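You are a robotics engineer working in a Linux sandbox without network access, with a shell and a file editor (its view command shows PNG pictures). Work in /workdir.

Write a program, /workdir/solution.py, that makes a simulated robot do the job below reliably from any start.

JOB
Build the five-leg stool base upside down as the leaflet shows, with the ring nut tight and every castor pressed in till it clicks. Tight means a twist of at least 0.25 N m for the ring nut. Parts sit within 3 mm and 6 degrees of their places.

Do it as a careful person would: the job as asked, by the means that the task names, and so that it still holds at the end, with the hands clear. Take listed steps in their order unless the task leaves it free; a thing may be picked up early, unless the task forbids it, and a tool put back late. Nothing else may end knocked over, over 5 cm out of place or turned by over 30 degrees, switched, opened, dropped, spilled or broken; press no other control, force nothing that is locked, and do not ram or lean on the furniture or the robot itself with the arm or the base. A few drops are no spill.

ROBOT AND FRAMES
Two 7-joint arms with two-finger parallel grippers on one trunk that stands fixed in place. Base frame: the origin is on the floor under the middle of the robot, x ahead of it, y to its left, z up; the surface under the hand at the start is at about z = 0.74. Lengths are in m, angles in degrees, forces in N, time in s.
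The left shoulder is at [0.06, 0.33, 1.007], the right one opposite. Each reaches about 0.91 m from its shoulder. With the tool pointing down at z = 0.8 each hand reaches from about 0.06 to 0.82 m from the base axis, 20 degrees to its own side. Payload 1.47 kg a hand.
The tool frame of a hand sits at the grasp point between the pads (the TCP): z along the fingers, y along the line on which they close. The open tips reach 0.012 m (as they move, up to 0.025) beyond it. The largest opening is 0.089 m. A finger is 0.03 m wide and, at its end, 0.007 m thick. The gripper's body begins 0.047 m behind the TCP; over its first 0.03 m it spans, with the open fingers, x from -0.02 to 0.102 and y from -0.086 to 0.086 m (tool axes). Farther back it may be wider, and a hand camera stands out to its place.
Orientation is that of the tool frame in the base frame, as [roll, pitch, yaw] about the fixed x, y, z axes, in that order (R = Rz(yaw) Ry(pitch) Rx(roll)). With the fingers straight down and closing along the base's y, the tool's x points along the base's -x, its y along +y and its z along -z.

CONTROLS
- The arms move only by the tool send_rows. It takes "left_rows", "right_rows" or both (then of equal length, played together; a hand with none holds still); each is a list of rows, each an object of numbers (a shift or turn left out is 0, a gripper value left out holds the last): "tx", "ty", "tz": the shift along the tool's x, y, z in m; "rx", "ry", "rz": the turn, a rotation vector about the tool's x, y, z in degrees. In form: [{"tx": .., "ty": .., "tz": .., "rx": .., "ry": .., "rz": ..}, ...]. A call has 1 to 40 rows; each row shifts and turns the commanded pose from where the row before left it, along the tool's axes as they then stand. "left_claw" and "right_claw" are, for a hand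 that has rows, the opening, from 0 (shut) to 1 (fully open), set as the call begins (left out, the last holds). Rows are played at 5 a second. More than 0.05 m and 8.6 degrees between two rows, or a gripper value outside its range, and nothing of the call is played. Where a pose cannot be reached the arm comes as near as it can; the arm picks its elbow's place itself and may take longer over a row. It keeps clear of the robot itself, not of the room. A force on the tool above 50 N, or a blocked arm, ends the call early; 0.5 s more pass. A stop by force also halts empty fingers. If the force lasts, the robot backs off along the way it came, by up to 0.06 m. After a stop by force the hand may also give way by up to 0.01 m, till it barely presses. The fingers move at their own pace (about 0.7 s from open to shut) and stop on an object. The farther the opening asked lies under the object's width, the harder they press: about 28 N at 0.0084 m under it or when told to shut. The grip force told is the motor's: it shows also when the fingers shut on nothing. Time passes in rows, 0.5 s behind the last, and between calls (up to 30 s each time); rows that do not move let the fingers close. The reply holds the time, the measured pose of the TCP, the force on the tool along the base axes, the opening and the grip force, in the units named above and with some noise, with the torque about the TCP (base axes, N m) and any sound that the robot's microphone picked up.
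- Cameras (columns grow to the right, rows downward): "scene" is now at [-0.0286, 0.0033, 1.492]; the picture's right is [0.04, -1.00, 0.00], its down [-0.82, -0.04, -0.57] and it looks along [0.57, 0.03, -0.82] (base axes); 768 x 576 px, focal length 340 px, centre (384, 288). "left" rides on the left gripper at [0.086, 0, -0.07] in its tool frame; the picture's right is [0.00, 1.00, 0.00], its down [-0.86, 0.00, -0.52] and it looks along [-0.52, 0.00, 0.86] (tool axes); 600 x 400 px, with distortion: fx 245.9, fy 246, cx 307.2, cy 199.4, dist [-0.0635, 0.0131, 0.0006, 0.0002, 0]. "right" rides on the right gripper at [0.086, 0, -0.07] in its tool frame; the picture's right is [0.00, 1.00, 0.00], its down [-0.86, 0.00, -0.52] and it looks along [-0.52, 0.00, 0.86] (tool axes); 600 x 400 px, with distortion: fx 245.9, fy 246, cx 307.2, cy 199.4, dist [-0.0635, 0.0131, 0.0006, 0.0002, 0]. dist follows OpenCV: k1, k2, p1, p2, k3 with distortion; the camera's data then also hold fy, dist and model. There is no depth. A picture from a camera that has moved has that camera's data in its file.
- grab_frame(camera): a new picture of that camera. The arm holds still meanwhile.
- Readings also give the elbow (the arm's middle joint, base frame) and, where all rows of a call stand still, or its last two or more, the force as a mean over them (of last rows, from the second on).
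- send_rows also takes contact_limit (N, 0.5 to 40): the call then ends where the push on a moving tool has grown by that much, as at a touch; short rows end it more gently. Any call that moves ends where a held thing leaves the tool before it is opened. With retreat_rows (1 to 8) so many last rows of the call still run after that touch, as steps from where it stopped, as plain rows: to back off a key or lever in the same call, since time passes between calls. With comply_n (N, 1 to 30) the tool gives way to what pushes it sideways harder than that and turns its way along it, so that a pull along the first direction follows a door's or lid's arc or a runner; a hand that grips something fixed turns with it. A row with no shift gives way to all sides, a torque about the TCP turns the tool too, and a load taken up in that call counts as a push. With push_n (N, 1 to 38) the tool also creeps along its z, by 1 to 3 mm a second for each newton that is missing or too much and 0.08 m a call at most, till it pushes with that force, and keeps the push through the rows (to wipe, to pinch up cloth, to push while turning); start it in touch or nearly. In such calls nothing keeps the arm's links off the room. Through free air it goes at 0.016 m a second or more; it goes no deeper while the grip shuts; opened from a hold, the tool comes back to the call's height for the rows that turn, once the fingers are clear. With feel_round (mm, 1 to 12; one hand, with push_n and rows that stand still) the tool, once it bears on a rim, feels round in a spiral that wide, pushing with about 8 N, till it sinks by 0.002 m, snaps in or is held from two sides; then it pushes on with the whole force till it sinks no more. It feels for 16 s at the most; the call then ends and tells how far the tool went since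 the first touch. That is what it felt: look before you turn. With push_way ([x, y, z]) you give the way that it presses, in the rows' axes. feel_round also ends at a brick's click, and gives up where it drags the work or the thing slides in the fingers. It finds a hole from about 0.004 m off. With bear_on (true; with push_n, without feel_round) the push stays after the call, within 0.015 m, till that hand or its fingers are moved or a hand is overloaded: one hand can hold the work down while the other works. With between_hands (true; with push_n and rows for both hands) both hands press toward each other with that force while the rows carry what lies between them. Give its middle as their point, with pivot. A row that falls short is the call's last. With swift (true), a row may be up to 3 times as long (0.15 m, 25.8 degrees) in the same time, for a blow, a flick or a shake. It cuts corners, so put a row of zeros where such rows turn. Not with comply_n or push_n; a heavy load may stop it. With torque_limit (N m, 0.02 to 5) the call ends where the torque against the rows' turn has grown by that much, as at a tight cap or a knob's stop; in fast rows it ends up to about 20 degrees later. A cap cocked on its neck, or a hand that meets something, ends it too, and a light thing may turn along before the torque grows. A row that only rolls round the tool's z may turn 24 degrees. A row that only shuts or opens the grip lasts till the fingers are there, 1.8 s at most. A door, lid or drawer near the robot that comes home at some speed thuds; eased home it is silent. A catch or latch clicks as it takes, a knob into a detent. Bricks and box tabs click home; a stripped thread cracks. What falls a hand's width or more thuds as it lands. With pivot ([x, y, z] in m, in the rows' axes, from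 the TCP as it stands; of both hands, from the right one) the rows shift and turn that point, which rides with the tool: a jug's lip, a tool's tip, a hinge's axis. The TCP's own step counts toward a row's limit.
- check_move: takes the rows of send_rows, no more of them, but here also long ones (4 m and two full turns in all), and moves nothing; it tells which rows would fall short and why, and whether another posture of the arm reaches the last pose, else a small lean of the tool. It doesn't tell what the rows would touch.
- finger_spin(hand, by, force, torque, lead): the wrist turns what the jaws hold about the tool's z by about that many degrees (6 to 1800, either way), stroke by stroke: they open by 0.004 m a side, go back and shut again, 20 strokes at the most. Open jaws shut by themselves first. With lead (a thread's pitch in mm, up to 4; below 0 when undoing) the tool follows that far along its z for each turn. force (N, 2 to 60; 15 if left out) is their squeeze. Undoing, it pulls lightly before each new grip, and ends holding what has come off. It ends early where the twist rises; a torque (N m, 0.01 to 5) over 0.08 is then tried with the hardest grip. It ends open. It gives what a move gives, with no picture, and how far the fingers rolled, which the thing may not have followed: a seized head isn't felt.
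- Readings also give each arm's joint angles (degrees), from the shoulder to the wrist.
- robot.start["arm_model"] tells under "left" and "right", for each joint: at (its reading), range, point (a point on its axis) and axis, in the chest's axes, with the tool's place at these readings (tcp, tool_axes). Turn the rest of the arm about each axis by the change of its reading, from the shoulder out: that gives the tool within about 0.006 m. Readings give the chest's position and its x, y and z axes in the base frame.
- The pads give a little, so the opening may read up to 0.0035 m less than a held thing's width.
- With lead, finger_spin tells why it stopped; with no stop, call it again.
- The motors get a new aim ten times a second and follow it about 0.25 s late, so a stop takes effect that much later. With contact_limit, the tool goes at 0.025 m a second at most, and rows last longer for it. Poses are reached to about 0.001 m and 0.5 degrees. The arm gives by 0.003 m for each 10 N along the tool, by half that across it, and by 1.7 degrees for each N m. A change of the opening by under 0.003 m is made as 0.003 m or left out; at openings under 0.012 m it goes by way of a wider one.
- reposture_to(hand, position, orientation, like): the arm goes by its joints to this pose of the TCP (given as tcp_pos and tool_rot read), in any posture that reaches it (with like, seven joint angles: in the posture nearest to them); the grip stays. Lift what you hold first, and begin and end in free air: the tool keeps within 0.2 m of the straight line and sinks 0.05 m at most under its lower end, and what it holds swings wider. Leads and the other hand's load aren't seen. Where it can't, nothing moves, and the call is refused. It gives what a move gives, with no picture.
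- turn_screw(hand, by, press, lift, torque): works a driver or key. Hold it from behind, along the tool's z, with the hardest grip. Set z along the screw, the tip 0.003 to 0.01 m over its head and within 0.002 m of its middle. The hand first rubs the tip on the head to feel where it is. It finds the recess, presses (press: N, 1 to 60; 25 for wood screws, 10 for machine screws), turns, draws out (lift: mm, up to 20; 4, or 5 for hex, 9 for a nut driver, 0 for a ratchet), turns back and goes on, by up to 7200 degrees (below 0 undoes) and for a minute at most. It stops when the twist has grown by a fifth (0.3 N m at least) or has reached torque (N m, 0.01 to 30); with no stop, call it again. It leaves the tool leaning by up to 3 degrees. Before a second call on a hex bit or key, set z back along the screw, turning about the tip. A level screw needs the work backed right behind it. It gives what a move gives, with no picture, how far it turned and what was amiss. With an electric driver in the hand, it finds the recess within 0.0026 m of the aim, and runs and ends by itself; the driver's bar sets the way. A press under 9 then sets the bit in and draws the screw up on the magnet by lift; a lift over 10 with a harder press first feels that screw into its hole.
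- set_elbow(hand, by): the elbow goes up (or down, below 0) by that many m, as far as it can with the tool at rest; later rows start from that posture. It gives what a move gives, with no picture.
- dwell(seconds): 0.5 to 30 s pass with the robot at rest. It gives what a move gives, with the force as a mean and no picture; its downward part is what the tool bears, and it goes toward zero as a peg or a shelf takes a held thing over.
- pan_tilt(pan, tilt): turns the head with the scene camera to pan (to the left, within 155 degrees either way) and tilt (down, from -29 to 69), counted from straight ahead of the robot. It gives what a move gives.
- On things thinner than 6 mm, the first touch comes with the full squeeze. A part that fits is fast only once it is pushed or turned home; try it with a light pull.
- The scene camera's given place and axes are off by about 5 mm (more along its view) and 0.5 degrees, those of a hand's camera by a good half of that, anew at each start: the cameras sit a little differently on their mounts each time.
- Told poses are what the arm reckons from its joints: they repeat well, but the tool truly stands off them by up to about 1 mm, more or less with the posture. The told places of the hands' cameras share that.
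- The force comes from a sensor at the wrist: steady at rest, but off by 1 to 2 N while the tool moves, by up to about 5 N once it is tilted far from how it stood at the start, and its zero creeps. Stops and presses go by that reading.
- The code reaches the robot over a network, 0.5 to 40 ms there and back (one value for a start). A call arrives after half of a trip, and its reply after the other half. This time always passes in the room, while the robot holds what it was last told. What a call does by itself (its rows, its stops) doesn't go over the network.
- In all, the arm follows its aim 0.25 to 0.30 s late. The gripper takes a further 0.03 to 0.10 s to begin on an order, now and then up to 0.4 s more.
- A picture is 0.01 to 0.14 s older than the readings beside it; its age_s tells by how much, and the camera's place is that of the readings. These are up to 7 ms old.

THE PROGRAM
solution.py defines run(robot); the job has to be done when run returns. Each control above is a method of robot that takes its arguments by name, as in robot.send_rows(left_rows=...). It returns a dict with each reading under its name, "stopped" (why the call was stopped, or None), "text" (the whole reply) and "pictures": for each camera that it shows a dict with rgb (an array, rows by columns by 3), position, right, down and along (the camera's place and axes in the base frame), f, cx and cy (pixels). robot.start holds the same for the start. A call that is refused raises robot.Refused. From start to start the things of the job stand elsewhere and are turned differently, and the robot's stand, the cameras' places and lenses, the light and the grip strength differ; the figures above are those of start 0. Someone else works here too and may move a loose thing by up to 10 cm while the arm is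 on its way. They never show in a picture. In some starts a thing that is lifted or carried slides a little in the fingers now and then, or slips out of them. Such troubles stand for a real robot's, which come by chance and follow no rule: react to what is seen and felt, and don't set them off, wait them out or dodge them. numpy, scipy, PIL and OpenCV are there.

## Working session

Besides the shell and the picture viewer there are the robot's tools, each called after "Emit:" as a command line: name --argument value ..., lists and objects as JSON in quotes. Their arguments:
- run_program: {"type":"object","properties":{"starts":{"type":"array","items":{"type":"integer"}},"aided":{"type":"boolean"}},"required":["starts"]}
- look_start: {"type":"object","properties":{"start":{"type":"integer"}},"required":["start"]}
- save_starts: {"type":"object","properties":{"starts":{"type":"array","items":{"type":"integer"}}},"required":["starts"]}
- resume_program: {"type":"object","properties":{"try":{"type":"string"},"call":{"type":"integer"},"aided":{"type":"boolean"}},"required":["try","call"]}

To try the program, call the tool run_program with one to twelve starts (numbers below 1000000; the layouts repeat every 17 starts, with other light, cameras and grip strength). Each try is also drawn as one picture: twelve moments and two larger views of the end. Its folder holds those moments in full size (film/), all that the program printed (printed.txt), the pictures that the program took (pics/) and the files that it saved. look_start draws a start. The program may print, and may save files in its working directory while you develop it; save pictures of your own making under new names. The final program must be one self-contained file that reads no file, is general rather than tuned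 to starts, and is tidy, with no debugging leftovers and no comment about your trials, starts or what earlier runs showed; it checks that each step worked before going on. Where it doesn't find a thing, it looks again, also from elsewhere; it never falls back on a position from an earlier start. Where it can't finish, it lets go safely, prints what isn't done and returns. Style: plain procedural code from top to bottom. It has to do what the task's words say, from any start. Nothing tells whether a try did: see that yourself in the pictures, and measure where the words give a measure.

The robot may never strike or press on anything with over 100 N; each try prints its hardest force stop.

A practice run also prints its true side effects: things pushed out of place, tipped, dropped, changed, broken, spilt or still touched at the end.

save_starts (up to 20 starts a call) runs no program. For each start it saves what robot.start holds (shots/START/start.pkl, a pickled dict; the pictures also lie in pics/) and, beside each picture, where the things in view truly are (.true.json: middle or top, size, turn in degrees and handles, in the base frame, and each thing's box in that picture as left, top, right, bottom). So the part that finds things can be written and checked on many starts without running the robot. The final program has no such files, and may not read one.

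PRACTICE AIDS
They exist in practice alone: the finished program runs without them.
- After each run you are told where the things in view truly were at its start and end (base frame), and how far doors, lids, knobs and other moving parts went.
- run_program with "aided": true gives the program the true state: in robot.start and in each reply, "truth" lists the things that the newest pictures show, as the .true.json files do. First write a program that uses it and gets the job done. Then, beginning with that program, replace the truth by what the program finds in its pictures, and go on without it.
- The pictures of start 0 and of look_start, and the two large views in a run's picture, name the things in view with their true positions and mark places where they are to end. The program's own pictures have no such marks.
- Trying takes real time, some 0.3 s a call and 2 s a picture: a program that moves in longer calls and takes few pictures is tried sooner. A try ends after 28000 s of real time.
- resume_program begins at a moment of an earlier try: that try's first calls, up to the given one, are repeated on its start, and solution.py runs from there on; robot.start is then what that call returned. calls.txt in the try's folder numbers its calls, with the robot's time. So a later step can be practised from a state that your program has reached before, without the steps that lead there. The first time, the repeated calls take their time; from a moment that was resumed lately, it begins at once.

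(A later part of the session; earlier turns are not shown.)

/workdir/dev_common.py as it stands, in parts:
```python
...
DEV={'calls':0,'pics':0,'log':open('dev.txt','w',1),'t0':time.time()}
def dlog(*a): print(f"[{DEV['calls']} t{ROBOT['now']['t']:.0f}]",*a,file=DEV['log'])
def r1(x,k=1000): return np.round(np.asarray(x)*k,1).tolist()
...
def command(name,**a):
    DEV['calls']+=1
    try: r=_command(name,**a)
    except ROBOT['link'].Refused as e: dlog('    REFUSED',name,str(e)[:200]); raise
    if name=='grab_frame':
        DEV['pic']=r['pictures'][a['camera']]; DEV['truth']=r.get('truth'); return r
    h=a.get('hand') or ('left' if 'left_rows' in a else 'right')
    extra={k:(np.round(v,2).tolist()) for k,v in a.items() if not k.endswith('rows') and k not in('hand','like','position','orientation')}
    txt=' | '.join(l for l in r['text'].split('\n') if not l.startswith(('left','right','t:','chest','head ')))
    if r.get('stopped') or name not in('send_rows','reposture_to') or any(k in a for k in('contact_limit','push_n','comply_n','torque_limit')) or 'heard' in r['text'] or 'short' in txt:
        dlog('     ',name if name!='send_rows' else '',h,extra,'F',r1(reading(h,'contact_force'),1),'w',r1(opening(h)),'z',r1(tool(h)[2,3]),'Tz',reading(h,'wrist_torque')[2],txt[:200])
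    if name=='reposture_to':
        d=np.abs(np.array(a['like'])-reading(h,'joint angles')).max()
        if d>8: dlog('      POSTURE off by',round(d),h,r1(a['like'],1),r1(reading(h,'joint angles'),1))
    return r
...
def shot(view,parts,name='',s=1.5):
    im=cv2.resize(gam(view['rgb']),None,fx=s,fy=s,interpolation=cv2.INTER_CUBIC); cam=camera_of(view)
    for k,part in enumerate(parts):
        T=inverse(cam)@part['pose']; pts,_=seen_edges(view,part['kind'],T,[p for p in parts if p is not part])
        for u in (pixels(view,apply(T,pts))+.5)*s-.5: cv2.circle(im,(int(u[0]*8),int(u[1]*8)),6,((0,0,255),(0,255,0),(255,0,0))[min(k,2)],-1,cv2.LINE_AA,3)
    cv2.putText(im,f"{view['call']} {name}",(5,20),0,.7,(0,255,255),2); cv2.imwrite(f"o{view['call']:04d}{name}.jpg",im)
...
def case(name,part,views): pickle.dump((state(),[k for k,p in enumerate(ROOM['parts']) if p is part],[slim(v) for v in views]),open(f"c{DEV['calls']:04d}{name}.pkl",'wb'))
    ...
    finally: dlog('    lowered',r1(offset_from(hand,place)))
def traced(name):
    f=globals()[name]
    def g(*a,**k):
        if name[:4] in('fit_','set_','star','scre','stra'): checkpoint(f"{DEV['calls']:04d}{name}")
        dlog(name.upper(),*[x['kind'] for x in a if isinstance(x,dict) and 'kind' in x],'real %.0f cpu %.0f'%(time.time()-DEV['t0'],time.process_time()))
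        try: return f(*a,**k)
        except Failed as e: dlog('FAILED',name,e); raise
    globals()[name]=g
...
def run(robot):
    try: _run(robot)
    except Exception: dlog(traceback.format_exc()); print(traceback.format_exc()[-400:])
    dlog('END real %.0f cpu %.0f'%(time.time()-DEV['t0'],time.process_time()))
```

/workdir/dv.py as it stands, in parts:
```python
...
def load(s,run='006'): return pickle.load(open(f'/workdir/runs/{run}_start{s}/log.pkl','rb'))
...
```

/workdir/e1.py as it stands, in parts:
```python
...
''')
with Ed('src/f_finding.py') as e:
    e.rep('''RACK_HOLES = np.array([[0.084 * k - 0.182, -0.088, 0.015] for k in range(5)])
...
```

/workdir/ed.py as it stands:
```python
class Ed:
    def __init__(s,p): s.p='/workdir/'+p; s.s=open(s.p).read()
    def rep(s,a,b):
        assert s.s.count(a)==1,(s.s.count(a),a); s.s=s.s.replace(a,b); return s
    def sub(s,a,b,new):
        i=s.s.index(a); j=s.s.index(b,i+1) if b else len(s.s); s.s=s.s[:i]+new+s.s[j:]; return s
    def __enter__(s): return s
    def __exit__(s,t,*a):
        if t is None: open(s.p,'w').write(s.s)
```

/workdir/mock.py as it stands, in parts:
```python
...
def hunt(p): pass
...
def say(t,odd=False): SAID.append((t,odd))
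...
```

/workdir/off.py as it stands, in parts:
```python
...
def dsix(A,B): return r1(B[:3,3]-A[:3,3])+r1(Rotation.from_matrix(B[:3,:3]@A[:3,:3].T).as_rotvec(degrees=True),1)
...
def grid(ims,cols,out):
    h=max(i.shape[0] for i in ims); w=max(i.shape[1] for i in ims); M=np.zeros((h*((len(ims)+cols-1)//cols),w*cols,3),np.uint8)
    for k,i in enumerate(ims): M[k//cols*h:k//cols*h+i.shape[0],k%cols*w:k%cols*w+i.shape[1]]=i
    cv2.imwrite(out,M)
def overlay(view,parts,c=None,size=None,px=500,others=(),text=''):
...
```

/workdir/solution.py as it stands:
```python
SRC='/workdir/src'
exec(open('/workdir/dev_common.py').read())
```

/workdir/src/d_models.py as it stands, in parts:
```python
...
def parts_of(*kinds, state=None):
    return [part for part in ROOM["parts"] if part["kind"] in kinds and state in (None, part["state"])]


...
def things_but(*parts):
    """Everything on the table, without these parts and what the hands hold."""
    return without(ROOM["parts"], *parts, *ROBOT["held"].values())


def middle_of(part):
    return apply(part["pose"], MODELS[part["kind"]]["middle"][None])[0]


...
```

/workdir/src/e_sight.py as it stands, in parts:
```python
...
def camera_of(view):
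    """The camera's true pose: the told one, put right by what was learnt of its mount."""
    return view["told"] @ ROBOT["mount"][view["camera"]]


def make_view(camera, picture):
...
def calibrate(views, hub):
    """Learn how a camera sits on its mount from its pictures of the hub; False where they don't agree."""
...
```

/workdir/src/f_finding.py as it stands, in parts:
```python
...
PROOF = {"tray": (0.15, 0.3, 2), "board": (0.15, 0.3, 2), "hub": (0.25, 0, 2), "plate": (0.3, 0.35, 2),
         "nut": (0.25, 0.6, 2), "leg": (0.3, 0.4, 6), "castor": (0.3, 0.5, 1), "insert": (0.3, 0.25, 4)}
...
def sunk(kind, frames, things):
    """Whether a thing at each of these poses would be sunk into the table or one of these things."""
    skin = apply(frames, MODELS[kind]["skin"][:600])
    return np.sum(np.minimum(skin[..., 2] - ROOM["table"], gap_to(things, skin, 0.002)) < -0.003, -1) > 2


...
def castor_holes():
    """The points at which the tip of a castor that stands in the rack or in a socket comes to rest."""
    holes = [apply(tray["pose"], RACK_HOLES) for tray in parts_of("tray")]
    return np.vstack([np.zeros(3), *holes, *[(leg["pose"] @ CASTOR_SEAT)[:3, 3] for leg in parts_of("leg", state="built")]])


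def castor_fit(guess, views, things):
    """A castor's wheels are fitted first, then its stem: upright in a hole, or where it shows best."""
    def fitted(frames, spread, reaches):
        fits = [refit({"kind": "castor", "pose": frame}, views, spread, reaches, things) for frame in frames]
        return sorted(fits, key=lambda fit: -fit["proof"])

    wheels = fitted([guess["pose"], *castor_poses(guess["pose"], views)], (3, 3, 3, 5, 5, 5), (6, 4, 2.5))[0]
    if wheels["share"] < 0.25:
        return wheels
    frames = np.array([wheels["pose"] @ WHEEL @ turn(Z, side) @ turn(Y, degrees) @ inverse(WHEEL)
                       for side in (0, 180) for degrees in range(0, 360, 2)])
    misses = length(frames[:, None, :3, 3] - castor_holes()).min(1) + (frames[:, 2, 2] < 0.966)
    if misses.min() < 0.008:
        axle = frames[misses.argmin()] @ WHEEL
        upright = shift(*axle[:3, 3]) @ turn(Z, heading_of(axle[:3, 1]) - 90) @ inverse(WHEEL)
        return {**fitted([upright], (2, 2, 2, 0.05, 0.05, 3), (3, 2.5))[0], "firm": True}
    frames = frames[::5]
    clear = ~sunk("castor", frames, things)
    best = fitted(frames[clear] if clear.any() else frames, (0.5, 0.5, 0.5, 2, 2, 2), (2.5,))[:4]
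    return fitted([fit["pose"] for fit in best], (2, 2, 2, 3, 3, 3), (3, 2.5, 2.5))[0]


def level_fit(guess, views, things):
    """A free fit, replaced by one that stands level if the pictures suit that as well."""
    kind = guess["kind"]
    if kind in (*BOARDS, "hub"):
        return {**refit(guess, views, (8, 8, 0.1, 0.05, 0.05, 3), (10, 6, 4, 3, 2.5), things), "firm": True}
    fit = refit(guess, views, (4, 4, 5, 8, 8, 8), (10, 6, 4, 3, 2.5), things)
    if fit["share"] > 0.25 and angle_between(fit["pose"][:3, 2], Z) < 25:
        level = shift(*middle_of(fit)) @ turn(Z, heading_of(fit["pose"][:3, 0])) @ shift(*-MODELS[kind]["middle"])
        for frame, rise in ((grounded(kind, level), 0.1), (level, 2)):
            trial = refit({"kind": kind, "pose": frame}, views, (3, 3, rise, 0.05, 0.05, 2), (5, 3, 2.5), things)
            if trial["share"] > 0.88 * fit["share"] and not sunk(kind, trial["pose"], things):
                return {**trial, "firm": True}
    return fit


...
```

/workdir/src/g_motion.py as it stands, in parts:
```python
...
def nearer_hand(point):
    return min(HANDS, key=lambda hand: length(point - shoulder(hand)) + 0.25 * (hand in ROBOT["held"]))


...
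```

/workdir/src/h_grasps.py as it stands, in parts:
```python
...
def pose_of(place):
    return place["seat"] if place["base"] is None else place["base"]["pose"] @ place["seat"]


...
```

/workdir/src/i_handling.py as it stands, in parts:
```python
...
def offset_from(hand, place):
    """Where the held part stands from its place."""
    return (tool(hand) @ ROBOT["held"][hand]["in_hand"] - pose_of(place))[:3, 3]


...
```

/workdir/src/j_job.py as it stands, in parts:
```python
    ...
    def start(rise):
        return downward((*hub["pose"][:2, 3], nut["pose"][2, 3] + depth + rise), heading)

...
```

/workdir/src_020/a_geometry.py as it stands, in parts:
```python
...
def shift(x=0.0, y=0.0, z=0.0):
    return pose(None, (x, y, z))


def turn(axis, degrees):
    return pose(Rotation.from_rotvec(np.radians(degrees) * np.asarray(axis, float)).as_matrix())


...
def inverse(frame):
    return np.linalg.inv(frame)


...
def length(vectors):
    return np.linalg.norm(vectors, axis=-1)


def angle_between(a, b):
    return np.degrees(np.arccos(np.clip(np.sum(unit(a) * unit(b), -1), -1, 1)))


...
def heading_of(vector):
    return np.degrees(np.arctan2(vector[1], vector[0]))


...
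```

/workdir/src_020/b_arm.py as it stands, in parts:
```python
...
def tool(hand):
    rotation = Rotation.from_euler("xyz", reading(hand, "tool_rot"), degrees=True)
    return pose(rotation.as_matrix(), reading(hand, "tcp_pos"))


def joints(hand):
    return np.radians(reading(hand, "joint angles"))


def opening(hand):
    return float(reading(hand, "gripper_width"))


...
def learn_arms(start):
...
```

```bash
cd /workdir; cat > e2.py <<'E'
from ed import Ed
with Ed('src/f_finding.py') as e:
    e.sub('''    misses = length(frames[:, None, :3, 3] - castor_holes())''','def level_fit','''    clear = ~sunk("castor", frames[::5], things)
    best = fitted(frames[::5][clear | ~clear.any()], (0.5, 0.5, 0.5, 2, 2, 2), (2.5,))[:4]
    free = fitted([fit["pose"] for fit in best], (2, 2, 2, 3, 3, 3), (3, 2.5, 2.5))[0]
    misses = length(frames[:, None, :3, 3] - castor_holes()).min(1) + (frames[:, 2, 2] < 0.966)
    if misses.min() < 0.01:
        axle = frames[misses.argmin()] @ WHEEL
        upright = shift(*axle[:3, 3]) @ turn(Z, heading_of(axle[:3, 1]) - 90) @ inverse(WHEEL)
        standing = fitted([upright], (2, 2, 2, 0.05, 0.05, 3), (3, 2.5, 2.5))[0]
        print('   PROOF', round(standing['proof']), round(free['proof']), round(1000*misses.min()), round(1000*length(standing["pose"][:3, 3] - castor_holes()).min()), free['pose'][2,:3].round(2))
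        if standing["proof"] > 0.85 * free["proof"]:
            return {**standing, "firm": True}
    return free


''')
E
python3 e2.py && (OMP_NUM_THREADS=1 python3 t10.py 0 2 8 9 14 > v/t10a.txt 2>&1 & OMP_NUM_THREADS=1 python3 t10.py 1 4 6 12 15 16 > v/t10b.txt 2>&1; wait; cat v/t10a.txt v/t10b.txt | sed -e 's/H .*| C/C/' -e 's/np.True_/T/g; s/True/T/g')
```

```text
   PROOF 380 390 1 3 [-0.03  0.    1.  ]
   PROOF 435 459 1 3 [-0.12  0.    0.99]
   PROOF 397 349 0 3 [ 0.96 -0.    0.29]
   PROOF 379 390 0 3 [-0.03 -0.    1.  ]
   PROOF 397 400 0 3 [-0.05  0.    1.  ]
   PROOF 379 390 1 3 [-0.03 -0.    1.  ]
   PROOF 435 457 1 3 [-0.11 -0.    0.99]
0 [T, T, T] front 0.223 wall -0.567 cpu 91
    C .56F .53F .56F? .52F? .39
   PROOF 408 420 1 2 [-0.03  0.02  1.  ]
   PROOF 380 410 1 3 [-0.04  0.02  1.  ]
2 [T, T, T] front 0.223 wall -0.515 cpu 45
    C .54F .55F? .48 .47 .45?
   PROOF 235 355 8 10 [-0.22 -0.02  0.97]
8 [T, T, T] front 0.325 wall -0.616 cpu 59
    C .52(2,-1,1) .49? .52(2,-2,1) .52? .47
   PROOF 489 507 2 3 [-0.16  0.    0.99]
   PROOF 504 517 1 2 [-0.05  0.    1.  ]
   PROOF 453 457 5 3 [-0.3  -0.    0.96]
   PROOF 490 489 2 3 [0.01 0.   1.  ]
9 [T, T, T] front 0.233 wall -0.567 cpu 52
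    C .60F(0,2,-3) .59F .60F .50? .51?
   PROOF 370 297 1 3 [-0.49 -0.01  0.87]
   PROOF 366 381 0 3 [-0.06 -0.    1.  ]
   PROOF 341 353 1 3 [-0.04 -0.01  1.  ]
   PROOF 341 353 1 3 [-0.04 -0.01  1.  ]
   PROOF 370 384 1 3 [-0.05 -0.01  1.  ]
14 [T, T, T] front 0.372 wall -0.515 cpu 56
    C .53F .52F? .51F .46? .45(1,-4,-1)
   PROOF 433 451 2 3 [-0.03  0.02  1.  ]
   PROOF 481 420 2 3 [ 1.   -0.01  0.07]
   PROOF 398 413 1 3 [0.05 0.02 1.  ]
   PROOF 481 419 2 3 [ 1.   -0.01  0.08]
   PROOF 444 446 4 3 [-0.31  0.    0.95]
1 [T, T, T] front 0.224 wall -0.565 cpu 58
    C .58F .56? .55F .56F? .57F
   PROOF 417 407 1 2 [0.96 0.   0.28]
   PROOF 349 342 2 2 [-0.38 -0.    0.93]
   PROOF 418 437 2 2 [-0.15 -0.    0.99]
   PROOF 349 345 7 2 [-0.35 -0.01  0.94]
   PROOF 349 351 2 2 [-0.05 -0.    1.  ]
4 [T, T, T] front 0.224 wall -0.573 cpu 81
    C .55F .53F .50 .44? .42?
   PROOF 398 402 1 3 [-0.03 -0.    1.  ]
   PROOF 392 368 2 3 [ 0.97 -0.01  0.24]
   PROOF 445 448 1 3 [-0.05 -0.    1.  ]
   PROOF 388 396 1 3 [-0.04 -0.01  1.  ]
   PROOF 388 395 1 3 [-0.04 -0.01  1.  ]
   PROOF 445 357 7 3 [0.98 0.01 0.18]
6 [T, T, T] front 0.323 wall -0.513 cpu 57
    C .58F? .54F .53F .53F .47?
   PROOF 361 536 9 18 [-0.2   0.01  0.98]
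   PROOF 516 526 0 2 [-0.05 -0.    1.  ]
12 [T, T, T] front 0.375 wall -0.618 cpu 50
    C .63F .58? .51? .57(2,-2,1) .52
   PROOF 400 344 2 4 [0.98 0.02 0.19]
   PROOF 444 470 1 3 [-0.04 -0.02  1.  ]
   PROOF 439 459 2 3 [-0.1   0.01  1.  ]
   PROOF 383 422 2 3 [-0.06 -0.02  1.  ]
15 [T, T, T] front 0.377 wall -0.567 cpu 49
    C .56F .55F? .53F .53F .47?
   PROOF 424 359 1 2 [0.99 0.   0.16]
   PROOF 409 442 1 2 [-0.29 -0.01  0.96]
   PROOF 409 443 1 2 [-0.29 -0.01  0.96]
16 [T, T, T] front 0.275 wall -0.518 cpu 56
    C .55F .55F .50 .49? .47?
```

```bash
cd /workdir; python3 - <<'E'
from ed import Ed
with Ed('src/f_finding.py') as e:
    e.sub("        print('   PROOF'","        if standing","")
    e.rep('0.85 * free','0.8 * free')
E
python3 - <<'E'
import pickle
for s in (9,11,13):
    L=pickle.load(open(f'/workdir/runs/006_start{s}/log.pkl','rb'))
    print(s,type(L),len(L),list(L[0].keys()) if isinstance(L,list) else list(L.keys()))
    if isinstance(L,list): print([ (x.get('tag'),x.get('cam')) for x in L][-16:])
E
grep -n "def file_views" -A16 t_shape.py | head -40
```

```text
9 <class 'list'> 12 ['position', 'right', 'down', 'along', 'f', 'cx', 'cy', 'age_s', 'rgb', 'hand', 'tag', 'truth']
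[('start', None), ('survey', None), ('survey', None), ('survey', None), ('survey', None), ('survey', None), ('survey', None), ('hub', None), ('hub', None), ('hub', None), ('hub', None), ('base leg', None)]
11 <class 'list'> 22 ['position', 'right', 'down', 'along', 'f', 'cx', 'cy', 'age_s', 'rgb', 'hand', 'tag', 'truth']
[('survey', None), ('survey', None), ('survey', None), ('survey', None), ('survey', None), ('survey', None), ('survey', None), ('survey', None), ('hub', None), ('hub', None), ('hub', None), ('hub', None), ('hub', None), ('hub', None), ('hub', None), ('hub', None)]
13 <class 'list'> 27 ['position', 'right', 'down', 'along', 'f', 'cx', 'cy', 'age_s', 'rgb', 'hand', 'tag', 'truth']
[('survey', None), ('survey', None), ('survey', None), ('hub', None), ('hub', None), ('hub', None), ('hub', None), ('hub', None), ('hub', None), ('hub', None), ('hub', None), ('grey castor', None), ('grey castor', None), ('grey castor', None), ('grey castor', None), ('grey castor', None)]
47:def file_views(run):
48-    st=pickle.load(open('/workdir/shots/0/start.pkl','rb')); learn_arms(st); ROBOT['now']=st; V=[]
49-    for f in sorted(glob.glob(f'/workdir/runs/{run}/pics/*.png')):
50-        p=loadpic(f)
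51-        if p['hand']=='scene' or '/000_' in f: continue
52-        v=make_view(p['hand'],p); v['pic']=p; v['name']=f.split('/')[-1][:3]
53-        v['hands']={p['hand']:(v['told']@inverse(NOM),0.0889,None)}; V.append(v)
54-    return V
55-def ray_of(v,uv):
56-    K=np.array([[v['focus'][0],0,v['centre'][0]],[0,v['focus'][1],v['centre'][1]],[0,0,1]])
57-    x=cv2.undistortPoints(np.array([[uv]],float),K,np.array(v['lens'],float))[0,0]; C=camera_of(v); return C[:3,3],unit(C[:3,:3]@[*x,1])
58-def tri(*obs):
59-    A=0;b=0;R=[ray_of(v,uv) for v,uv in obs]
60-    for o,d in R: M=np.eye(3)-np.outer(d,d); A=A+M; b=b+M@o
61-    p=np.linalg.solve(A,b); return p,max(length(np.cross(p-o,d)) for o,d in R)
```

```bash
cd /workdir; cat > t19.py <<'E'
exec(open('/workdir/off.py').read())
s=int(sys.argv[1])
L=pickle.load(open(f'/workdir/runs/006_start{s}/log.pkl','rb'))
st=pickle.load(open('/workdir/shots/0/start.pkl','rb')); learn_arms(st)
room,parts=pickle.load(open(f'/workdir/v/found{s}.pkl','rb')); ROOM.update(room); ROOM['parts']=parts
ROBOT['mount']={c:np.eye(4) for c in('left','right','scene')}
def mk(p):
    ROBOT['now']=p['now']; return make_view(p['hand'],p)
hub=parts_of('hub')[0]
print(calibrate([mk(p) for p in L if p['tag']=='hub' and p['hand']=='right'],hub))
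V=[mk(p) for p in L if 'castor' in p['tag']]
ims=[]
for c in parts_of('castor'):
    vs=[v for v in V if angle_between(middle_of(c)-camera_of(v)[:3,3],camera_of(v)[:3,2])<8]
    if len(vs)<2: continue
    t=time.process_time(); f=castor_fit(c,vs,things_but(c)); print(len(vs),round(f['share'],2),dsix(c['pose'],f['pose']),f['pose'][2,:3].round(2),round(time.process_time()-t))
    for v in vs[:4]: ims+=[overlay(v,[],middle_of(f)+(f['pose'][:3,3]-middle_of(f))*.25,.11,400),overlay(v,[f],middle_of(f)+(f['pose'][:3,3]-middle_of(f))*.25,.11,400)]
grid(ims[:8],4,'v/m.png')
E
OMP_NUM_THREADS=1 python3 t19.py 13
```

```text
True
5 0.55 [0.4, 1.3, -0.3, 0.6, 0.1, -0.6] [0.   1.   0.01] 9
```

View /workdir/v/m.png

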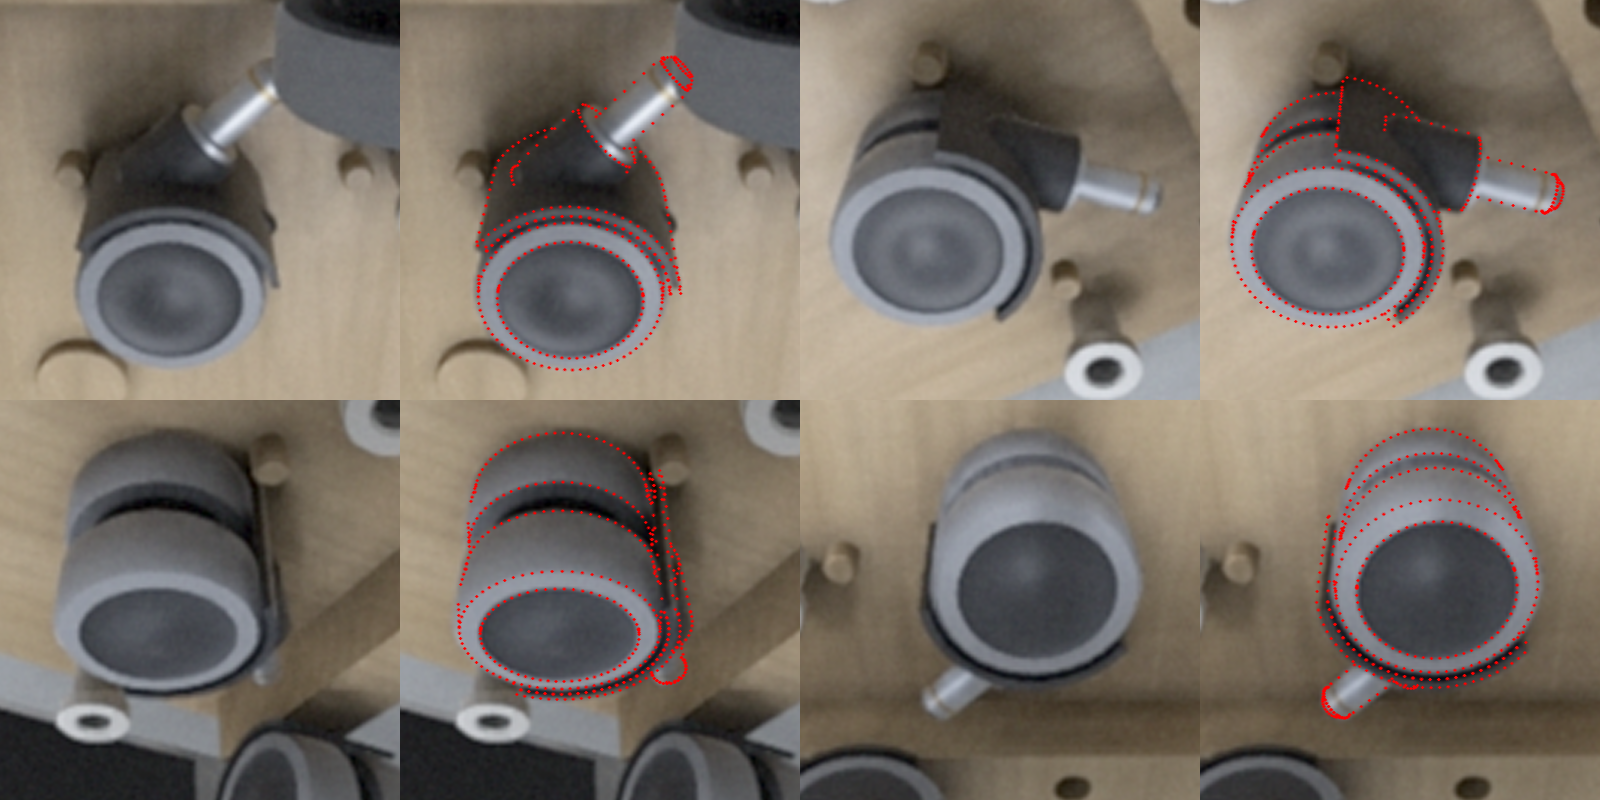

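```bash
cd /workdir; cat mock.py
```

```text
import pickle, glob, sys, time, traceback
for f in sorted(glob.glob('/workdir/src/[a-z]_*.py')): exec(compile(open(f).read(),f,'exec'))
class Mock:
    class Refused(Exception): pass
    def __init__(s,st): s.start=dict(st); s.now={k:v for k,v in st.items() if k!='pictures'}; s.now.update(text='',stopped=None); s.n=0; s.expect=0; s.swings=0; s.rad=0
    def put(s,h,T,q):
        s.now=dict(s.now); s.now[h+'_tcp_pos']=T[:3,3].tolist(); s.now[h+'_tool_rot']=Rotation.from_matrix(T[:3,:3]).as_euler('xyz',degrees=True).tolist(); s.now[h+'_joint angles']=np.degrees(q).tolist()
    def reposture_to(s,hand,position,orientation,like):
        s.swings+=1; s.rad+=np.abs(np.radians(like)-joints(hand)).max()
        s.put(hand,pose(Rotation.from_euler('xyz',orientation,degrees=True).as_matrix(),position),np.radians(like)); s.now.update(text='',stopped=None); return s.now
    def send_rows(s,**a):
        h='left' if 'left_rows' in a else 'right'; T=tool(h); q=joints(h)[None]; s.n+=1
        for r in a[h+'_rows']:
            if r:
                T=T@nudge([r.get(k,0) for k in('tx','ty','tz')]+[np.radians(r.get(k,0)) for k in('rx','ry','rz')]); q,ok=settle_joints(h,T[None],q)
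                if not ok[0]: print('   !! rows out of reach',h,T[:3,3].round(3)); break
        s.put(h,T,q[0]); s.now.update(text='heard: snap',stopped=None)
        if h+'_claw' in a: s.now[h+'_gripper_width']=a[h+'_claw']*FULL_OPENING or s.expect
        return s.now
look=lambda c:None
see=lambda p,v:True
def see_held(h,v): p=ROBOT['held'][h]; p['pose']=tool(h)@p['in_hand']; return True
height_over_seat=lambda *a:0.0
def hunt(p): pass
_grip=grip
def grip(h,p,g):
    ROBOT['link'].expect=g['width']; T=p['pose']@g['pose']; r=_grip(h,p,g)
    say(f"{h[0].upper()}{g['use']}{p['pose'][:2,3].round(2)}c{g['cost']:.1f} l{angle_between(T[:3,2],-Z):.0f}"+' NOWAY'*(not r),g['use']!='fit' or not r); return r
_hover=hover
def hover(h,pl):
    T=tool_over(h,pl,0); r=_hover(h,pl); say(f"->{(pl['base'] or {}).get('kind',pl['giver'] or 'table')}{pose_of(pl)[:2,3].round(2)}l{angle_between(T[:3,2],-Z):.0f} c{pl['cost']:.1f}"+' NOWAY'*(not r),not r or pl['cost']>0); return r
def lower(h,pl,b):
    glide(h,tool_over(h,pl,0))
_play=play
def play(h,rows,*a,**k):
    if 'pivot' in k:
        P=shift(*k['pivot']); D=P@nudge([0,0,0]+[np.radians(rows[0][n]) for n in('rx','ry','rz')])@inverse(P); rows=rows_between(np.eye(4),D,1)*(len(rows)-1); say('swivel %.0f'%(turn_between(np.eye(4),D)*len(rows)))
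    return _play(h,rows,*a,**k)
SAID=[]
def say(t,odd=False): SAID.append((t,odd))
_st=steady
def steady(*a): ROBOT['link'].expect=.03; r=_st(*a); ROBOT['link'].expect=.055; return r
def twist_up(h): return True
_sn=screw_nut
def screw_nut(nut):
    global play
    keep=play; play=lambda h,rows,*a,**k: 'torque_limit' in k or keep(h,rows,*a,**k)
    try: _sn(nut)
    finally: play=keep
def straighten_legs(hub):
    for leg in parts_of('leg'): h=steady([leg],1,HANDS); back_off(h,.05); say(h[0])
for s in map(int,sys.argv[1:]):
    room,parts=pickle.load(open(f'v/found{s}.pkl','rb')); ROOM.update(room); ROOM['parts']=parts; ROOM['wall']+=.003
    st=pickle.load(open(f'shots/{s}/start.pkl','rb')); R=Mock(st); ROBOT.update(link=R,now=R.now,held={},rest={}); learn_arms(st)
    print('=====',s); t0=time.process_time()
    travel('left',rest_pose('left')); park('right'); park('left')
    for step,kind in steps():
        t=time.process_time(); SAID.clear(); err=None
        try: step(next_part(kind))
        except Exception: err=traceback.format_exc(limit=-3)
        if err or any(o for _,o in SAID) or time.process_time()-t>8: print(' ',step.__name__,' '.join(x for x,_ in SAID).replace('0.','.').replace('  ',' '),'cpu %.0f'%(time.process_time()-t),flush=True)
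        if err:
            pickle.dump((ROOM,{k:v for k,v in ROBOT.items() if k!='link'}),open(f'v/mockfail{s}.pkl','wb'))
            print('   !!',*[l.strip()[:110] for l in err.split('\n') if 'line' in l or 'Error' in l or 'Failed:' in l][-3:],sep=' | ')
            if step is not straighten_legs: break
    print('  total cpu',round(time.process_time()-t0),'rows',R.n,'swings',R.swings,'rad',round(R.rad),flush=True)
```

```bash
cd /workdir; (OMP_NUM_THREADS=1 python3 mock.py 0 2 3 8 > v/mka.txt 2>&1 & OMP_NUM_THREADS=1 python3 mock.py 12 14 15 16 > v/mkb.txt 2>&1; wait; cat v/mka.txt v/mkb.txt | grep -v "fit_leg\|fit_plate\|start_nut\|fit_insert [RL]fit" | cut -c1-330)
```

```text
===== 0
  set_hub Lfit[.44 .11]c.0 l0 ->table[.48 .05]l0 c.0 cpu 3
   !! | File "/workdir/src/j_job.py", line 181, in set_hub | File "/workdir/src/i_handling.py", line 210, in put | KeyError: 'stops'
  total cpu 3 rows 10 swings 4 rad 10
===== 2
  set_hub Lfit[.46 .14]c.0 l0 ->table[.47 .11]l0 c.0 cpu 4
   !! | File "/workdir/src/j_job.py", line 181, in set_hub | File "/workdir/src/i_handling.py", line 210, in put | KeyError: 'stops'
  total cpu 4 rows 10 swings 4 rad 10
===== 3
  set_hub Lfit[.64 .04]c.0 l0 ->table[.56 .08]l0 c.0 cpu 4
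   !! | File "/workdir/src/j_job.py", line 181, in set_hub | File "/workdir/src/i_handling.py", line 210, in put | KeyError: 'stops'
  total cpu 4 rows 10 swings 4 rad 8
===== 8
  set_hub Lfit[ .55 -.03]c.0 l0 ->table[ .57 -. ]l0 c.0 cpu 4
   !! | File "/workdir/src/j_job.py", line 181, in set_hub | File "/workdir/src/i_handling.py", line 210, in put | KeyError: 'stops'
  total cpu 4 rows 10 swings 4 rad 10
===== 12
  set_hub Lfit[.69 .09]c.0 l0 ->table[ .61 -. ]l0 c.0 cpu 4
   !! | File "/workdir/src/j_job.py", line 181, in set_hub | File "/workdir/src/i_handling.py", line 210, in put | KeyError: 'stops'
  total cpu 4 rows 10 swings 5 rad 6
===== 14
  set_hub Lfit[.68 .07]c.0 l0 ->table[.56 .1 ]l0 c.0 cpu 4
   !! | File "/workdir/src/j_job.py", line 181, in set_hub | File "/workdir/src/i_handling.py", line 210, in put | KeyError: 'stops'
  total cpu 4 rows 10 swings 4 rad 7
===== 15
  set_hub Lfit[.61 .08]c.0 l0 ->table[.61 .04]l0 c.0 cpu 4
   !! | File "/workdir/src/j_job.py", line 181, in set_hub | File "/workdir/src/i_handling.py", line 210, in put | KeyError: 'stops'
  total cpu 4 rows 10 swings 4 rad 7
===== 16
  set_hub Lfit[.54 .2 ]c.0 l0 ->table[.52 .09]l0 c.0 cpu 4
   !! | File "/workdir/src/j_job.py", line 181, in set_hub | File "/workdir/src/i_handling.py", line 210, in put | KeyError: 'stops'
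  total cpu 4 rows 10 swings 4 rad 9
```

```bash
cd /workdir; sed -i "s/ROOM\['wall'\]+=.003/ROOM['wall']+=.003; [p.setdefault('stops',[]) for p in parts]/" mock.py; (OMP_NUM_THREADS=1 python3 mock.py 0 2 3 8 > v/mka.txt 2>&1 & OMP_NUM_THREADS=1 python3 mock.py 12 14 15 16 > v/mkb.txt 2>&1; wait; cat v/mka.txt v/mkb.txt | grep -v "fit_leg\|fit_plate\|start_nut\|fit_insert [RL]fit" | cut -c1-330)
```

```text
===== 0
  fit_castor Rfit[ .47 -.43]c1.0 l30 ->leg[.67 .19]l30 c.0 cpu 2
   !! | File "/workdir/src/e_sight.py", line 75, in behind_hands | File "/workdir/src/e_sight.py", line 31, in camera_of | TypeError: 'NoneType' object is not subscriptable
  total cpu 25 rows 198 swings 55 rad 89
===== 2
  fit_insert Rcarry[ .67 -.13]c1.5 l46 NOWAY Lcarry[ .67 -.13]c1.5 l46 ->table[ .49 -.2 ]l35 c4.0 Rfit[ .49 -.2 ]c.0 l0 ->leg[ .67 -.03]l0 c.0 cpu 20
  fit_insert Rcarry[ .32 -.3 ]c1.5 l43 ->table[ .49 -.2 ]l35 c4.0 Rfit[ .49 -.2 ]c.0 l0 ->leg[.24 .11]l0 c.0 cpu 11
  fit_insert Lcarry[ .26 -.32]c1.5 l3 ->table[ .55 -.07]l2 c12.4 Rcarry[ .55 -.07]c1.5 l46 ->table[ .49 -.2 ]l35 c4.0 Rfit[ .49 -.2 ]c.0 l0 ->leg[ .41 -.12]l0 c.0 cpu 20
  fit_castor Rfit[ .41 -.35]c.5 l20 ->table[ .53 -.13]l19 c5.1 Lfit[ .53 -.13]c.2 l34 ->leg[.66 .25]l15 c.0 cpu 17
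   !! | File "/workdir/src/e_sight.py", line 75, in behind_hands | File "/workdir/src/e_sight.py", line 31, in camera_of | TypeError: 'NoneType' object is not subscriptable
  total cpu 87 rows 249 swings 71 rad 122
===== 3
  fit_castor Rfit[ .49 -.43]c.2 l15 ->table[ .56 -.15]l34 c5.2 Lfit[ .56 -.15]c.5 l19 ->leg[.78 .16]l30 c.0 cpu 19
   !! | File "/workdir/src/e_sight.py", line 75, in behind_hands | File "/workdir/src/e_sight.py", line 31, in camera_of | TypeError: 'NoneType' object is not subscriptable
  total cpu 73 rows 228 swings 60 rad 94
===== 8
  fit_castor Rfit[ .57 -.52]c.0 l9 ->table[.42 .17]l49 c5.0 Lfit[.42 .17]c.2 l34 ->leg[.75 .15]l15 c.0 cpu 18
   !! | File "/workdir/src/e_sight.py", line 75, in behind_hands | File "/workdir/src/e_sight.py", line 31, in camera_of | TypeError: 'NoneType' object is not subscriptable
  total cpu 48 rows 208 swings 60 rad 104
===== 12
  fit_castor Rfit[ .62 -.48]c.2 l15 ->table[.44 .17]l34 c5.2 Lfit[.44 .17]c.5 l19 ->leg[.8 .14]l30 c.0 cpu 17
   !! | File "/workdir/src/e_sight.py", line 75, in behind_hands | File "/workdir/src/e_sight.py", line 31, in camera_of | TypeError: 'NoneType' object is not subscriptable
  total cpu 67 rows 228 swings 69 rad 124
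===== 14
  fit_castor Rfit[ .61 -.38]c.2 l15 ->table[ .77 -.02]l34 c5.0 Lfit[ .77 -.02]c.2 l34 ->leg[.63 .33]l15 c.0 cpu 18
   !! | File "/workdir/src/e_sight.py", line 75, in behind_hands | File "/workdir/src/e_sight.py", line 31, in camera_of | TypeError: 'NoneType' object is not subscriptable
  total cpu 85 rows 238 swings 72 rad 105
===== 15
  fit_castor Rfit[ .45 -.43]c.2 l15 ->table[ .67 -.19]l34 c5.3 Lfit[ .67 -.19]c.5 l19 ->leg[.81 .16]l30 c.0 cpu 20
   !! | File "/workdir/src/e_sight.py", line 75, in behind_hands | File "/workdir/src/e_sight.py", line 31, in camera_of | TypeError: 'NoneType' object is not subscriptable
  total cpu 72 rows 228 swings 62 rad 110
===== 16
  fit_castor Rfit[ .62 -.41]c.0 l16 ->table[ .61 -.07]l49 c5.0 Lfit[ .61 -.07]c.2 l34 ->leg[.72 .21]l15 c.0 cpu 20
   !! | File "/workdir/src/e_sight.py", line 75, in behind_hands | File "/workdir/src/e_sight.py", line 31, in camera_of | TypeError: 'NoneType' object is not subscriptable
  total cpu 47 rows 208 swings 64 rad 108
```

```bash
cd /workdir; python3 - <<'E'
from ed import Ed
with Ed('mock.py') as e:
    e.rep("look=lambda c:None","""ROBOT['mount']={c:np.eye(4) for c in HANDS}
def look(c): return {'camera':c,'told':tool(c)@CAMERA_ON_TOOL,'hands':{h:(tool(h),opening(h),joints(h)) for h in HANDS},'load':[{'kind':p['kind'],'pose':tool(h)@p['in_hand']} for h,p in ROBOT['held'].items() if h==c]}
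_la=look_around
def look_around(*a): v=_la(*a); say('AROUND%d'%len(v),True); return v""")
    e.rep("def hunt(p): pass","def hunt(p): pt=np.append(middle_of(p)[:2],.77); look_around(nearer_hand(pt),pt,.22,4)")
E
(OMP_NUM_THREADS=1 python3 mock.py 0 2 3 8 > v/mka.txt 2>&1 & OMP_NUM_THREADS=1 python3 mock.py 12 14 15 16 > v/mkb.txt 2>&1; wait; cat v/mka.txt v/mkb.txt | grep -v "fit_leg\|fit_plate\|start_nut\|fit_insert" | sed -e 's/\[ /[/g; s/ \]/]/g; s/fit_castor//' | cut -c1-330)
```

```text
===== 0
   Rfit[.47 -.43]c1.0 l30 ->leg[.67 .19]l30 c.0 AROUND2 ->leg[.67 .19]l30 c.0 cpu 3
   Rfit[.56 -.43]c.8 l15 ->leg[.41 .27]l15 c.0 AROUND2 ->leg[.41 .27]l15 c.0 cpu 3
   AROUND2 Rfetch[.36 -.56]c2.5 l18 ->table[.51 -.09]l23 c1.9 AROUND4 Rfit[.51 -.09]c1.0 l61 ->leg[.41 -.18]l30 c.0 cpu 29
  total cpu 65 rows 287 swings 91 rad 140
===== 2
   AROUND4 Rfit[.41 -.35]c.5 l20 ->table[.53 -.13]l19 c5.1 AROUND4 Lfit[.53 -.13]c.2 l34 ->leg[.66 .25]l15 c.0 cpu 17
   Rfit[.47 -.38]c.5 l0 ->table[.53 -.1]l0 c7.2 AROUND4 Lfit[.53 -.1]c.0 l0 ->leg[.4 .33]l0 c.0 cpu 18
   AROUND4 Rcarry[.67 -.41]c1.0 l1 ->table[.59 -.09]l15 c11.2 AROUND4 Lcarry[.59 -.09]c1.0 l45 ->leg[.24 .11]l45 c4.0 Rfit[.24 .11]c.0 l0 swivel 0 cpu 24
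   AROUND4 Rcarry[.33 -.37]c1.0 l47 ->table[.49 -.25]l26 c5.0 AROUND4 Rfit[.49 -.25]c.2 l34 ->leg[.41 -.12]l15 c.0 cpu 16
  total cpu 150 rows 365 swings 138 rad 229
===== 3
   Rfit[.49 -.43]c.2 l15 ->table[.56 -.15]l34 c5.2 AROUND4 Lfit[.56 -.15]c.5 l19 ->leg[.78 .16]l30 c.0 cpu 19
   Rfit[.66 -.43]c.2 l15 ->table[.56 -.15]l34 c5.1 AROUND4 Lfit[.56 -.15]c.2 l34 ->leg[.55 .32]l15 c.0 cpu 20
   AROUND3 Rfetch[.79 -.38]c2.1 l15 ->table[.54 -.16]l17 c11.5 AROUND4 Lcarry[.54 -.16]c1.0 l45 ->leg[.33 .15]l45 c4.3 Rfit[.33 .15]c.0 l0 swivel 0 cpu 26
   AROUND2 Rfetch[.5 -.55]c3.1 l15 ->table[.42 .07]l25 c1.7 AROUND4 Lfit[.42 .07]c1.0 l61 ->leg[.42 -.11]l30 c.0 cpu 28
  total cpu 152 rows 344 swings 117 rad 175
===== 8
   AROUND4 Rfit[.57 -.52]c.0 l9 ->table[.42 .17]l49 c5.0 AROUND4 Lfit[.42 .17]c.2 l34 ->leg[.75 .15]l15 c.0 cpu 18
   AROUND4 Rfit[.67 -.52]c.8 l5 ->leg[.76 -.14]l15 c.0 AROUND2 ->leg[.76 -.14]l15 c.0 cpu 2
   AROUND4 Rfit[.47 -.53]c.8 l2 ->leg[.49 .22]l15 c.0 AROUND2 ->leg[.49 .22]l15 c.0 cpu 3
   AROUND4 Rcarry[.75 -.51]c1.0 l1 ->table[.59 -.14]l0 c11.1 AROUND4 Rcarry[.59 -.14]c1.0 l45 ->leg[.49 -.23]l45 c4.0 Rfit[.49 -.23]c.0 l0 swivel 0 cpu 26
   AROUND4 Rfetch[.34 -.51]c3.3 l0 ->table[.46 -.16]l27 c11.1 AROUND4 Lcarry[.46 -.16]c1.0 l45 ->leg[.33 -.]l45 c4.0 Lfit[.33 -.]c.0 l0 swivel 0 cpu 26
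  total cpu 105 rows 321 swings 139 rad 221
===== 12
   Rfit[.62 -.48]c.2 l15 ->table[.44 .17]l34 c5.2 AROUND4 Lfit[.44 .17]c.5 l19 ->leg[.8 .14]l30 c.0 cpu 17
   AROUND4 Rfit[.72 -.45]c.5 l18 ->leg[.8 -.14]l30 c.0 cpu 1
   AROUND4 Rfit[.55 -.51]c.8 l6 ->leg[.52 .22]l15 c.0 AROUND2 ->leg[.52 .22]l15 c.0 cpu 2
   AROUND4 Rfetch[.85 -.44]c3.5 l30 ->table[.49 .09]l60 c5.1 AROUND4 Rfit[.49 .09]c.2 l34 ->leg[.53 -.23]l15 c.0 cpu 16
   AROUND2 Rfetch[.43 -.54]c2.6 l18 ->table[.67 -.12]l20 c1.6 AROUND4 Rfit[.67 -.12]c1.0 l61 ->leg[.37 -.]l30 c.0 cpu 28
  total cpu 120 rows 327 swings 137 rad 223
===== 14
   Rfit[.61 -.38]c.2 l15 ->table[.77 -.02]l34 c5.0 AROUND4 Lfit[.77 -.02]c.2 l34 ->leg[.63 .33]l15 c.0 cpu 19
   Rfit[.7 -.38]c.5 l30 ->table[.77 -.02]l19 c5.4 AROUND4 Lfit[.77 -.02]c.5 l19 ->leg[.8 .1]l30 c.0 cpu 18
   AROUND4 Rfetch[.82 -.45]c3.9 l46 ->table[.44 -.28]l32 c1.2 AROUND4 Rfit[.44 -.28]c1.0 l61 ->leg[.65 -.12]l30 c.0 cpu 29
   AROUND2 Rfetch[.49 -.52]c2.0 l15 ->table[.53 -.03]l42 c1.6 AROUND4 Lfit[.53 -.03]c1.0 l61 NOWAY Rcarry[.53 -.03]c1.2 l46 ->leg[.37 -.04]l45 c4.5 Rfit[.37 -.04]c.0 l0 swivel 45 cpu 40
  total cpu 177 rows 355 swings 143 rad 204
===== 15
   Rfit[.45 -.43]c.2 l15 ->table[.67 -.19]l34 c5.3 AROUND4 Lfit[.67 -.19]c.5 l19 ->leg[.81 .16]l30 c.0 cpu 20
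   Rfit[.71 -.43]c.2 l15 ->table[.65 -.19]l34 c5.1 AROUND4 Lfit[.65 -.19]c.2 l34 ->leg[.55 .27]l15 c.0 cpu 21
   AROUND4 Rfetch[.85 -.49]c3.3 l45 ->table[.49 -.23]l25 c5.0 AROUND4 Rfit[.49 -.23]c.2 l34 ->leg[.52 -.18]l15 c.0 cpu 18
  total cpu 115 rows 327 swings 109 rad 172
===== 16
   AROUND4 Rfit[.62 -.41]c.0 l16 ->table[.61 -.07]l49 c5.0 AROUND4 Lfit[.61 -.07]c.2 l34 ->leg[.72 .21]l15 c.0 cpu 19
   AROUND4 Rfit[.52 -.41]c.0 l8 ->table[.61 -.07]l49 c5.0 AROUND4 Lfit[.61 -.07]c.2 l34 ->leg[.46 .32]l15 c.0 cpu 18
   AROUND4 Rcarry[.75 -.46]c1.0 l54 ->leg[.42 -.13]l15 c4.0 Rfit[.42 -.13]c.0 l0 swivel 0 cpu 13
  total cpu 83 rows 304 swings 119 rad 184
```

```bash
cd /workdir; python3 - <<'E'
from ed import Ed
with Ed('dev_common.py') as e:
    e.rep("    DEV['calls']+=1\n","    DEV['calls']+=1\n    if ROBOT['now']['t']>2300: raise RuntimeError('too long')\n")
    e.rep("def traced(name):","""_ff=full_fit
def full_fit(guess,views,things):
    r=_ff(guess,views,things)
    if any(guess is p for p in ROOM['parts']):
        case('hunt',guess,views); dlog('    fit',guess['kind'],len(views),round(float(r['share']),2),r1(r['pose'][2,:3],1),r.get('firm',''))
        if guess['kind']=='castor': shot(views[0],[r],'hunt')
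    return r
_tamp=tamp
def tamp(part,top,force):
    r=_tamp(part,top,force); dlog('    tamp',part['kind'],r1(r)); return r
_ph=press_home
def press_home(hand,castor,seat):
    dlog('  press',r1(offset_from(hand,seat)),'turn',dsix(pose_of(seat),tool(hand)@castor['in_hand'])[3:]); DEV['verbose']=True
    try: _ph(hand,castor,seat)
    finally: DEV['verbose']=False
def traced(name):""")
    e.rep("    if r.get('stopped') or name","    if DEV.get('verbose') and a.get(h+'_rows',[{}])[0] and r['%s_contact_force'%h][2]>3 or r.get('stopped') or name")
    e.rep("dlog('END real %.0f cpu %.0f'%(time.time()-DEV['t0'],time.process_time()))","import resource; dlog('END real %.0f cpu %.0f mem %d'%(time.time()-DEV['t0'],time.process_time(),resource.getrusage(0).ru_maxrss//1024))")
E
cat solution.py; free -m | head -2; df -h /workdir | tail -1
```

```text
SRC='/workdir/src'
exec(open('/workdir/dev_common.py').read())
               total        used        free      shared  buff/cache   available
Mem:            3984         347        3536          13         338        3636
/dev/vda        252G  4.3G   77G   6% /
```

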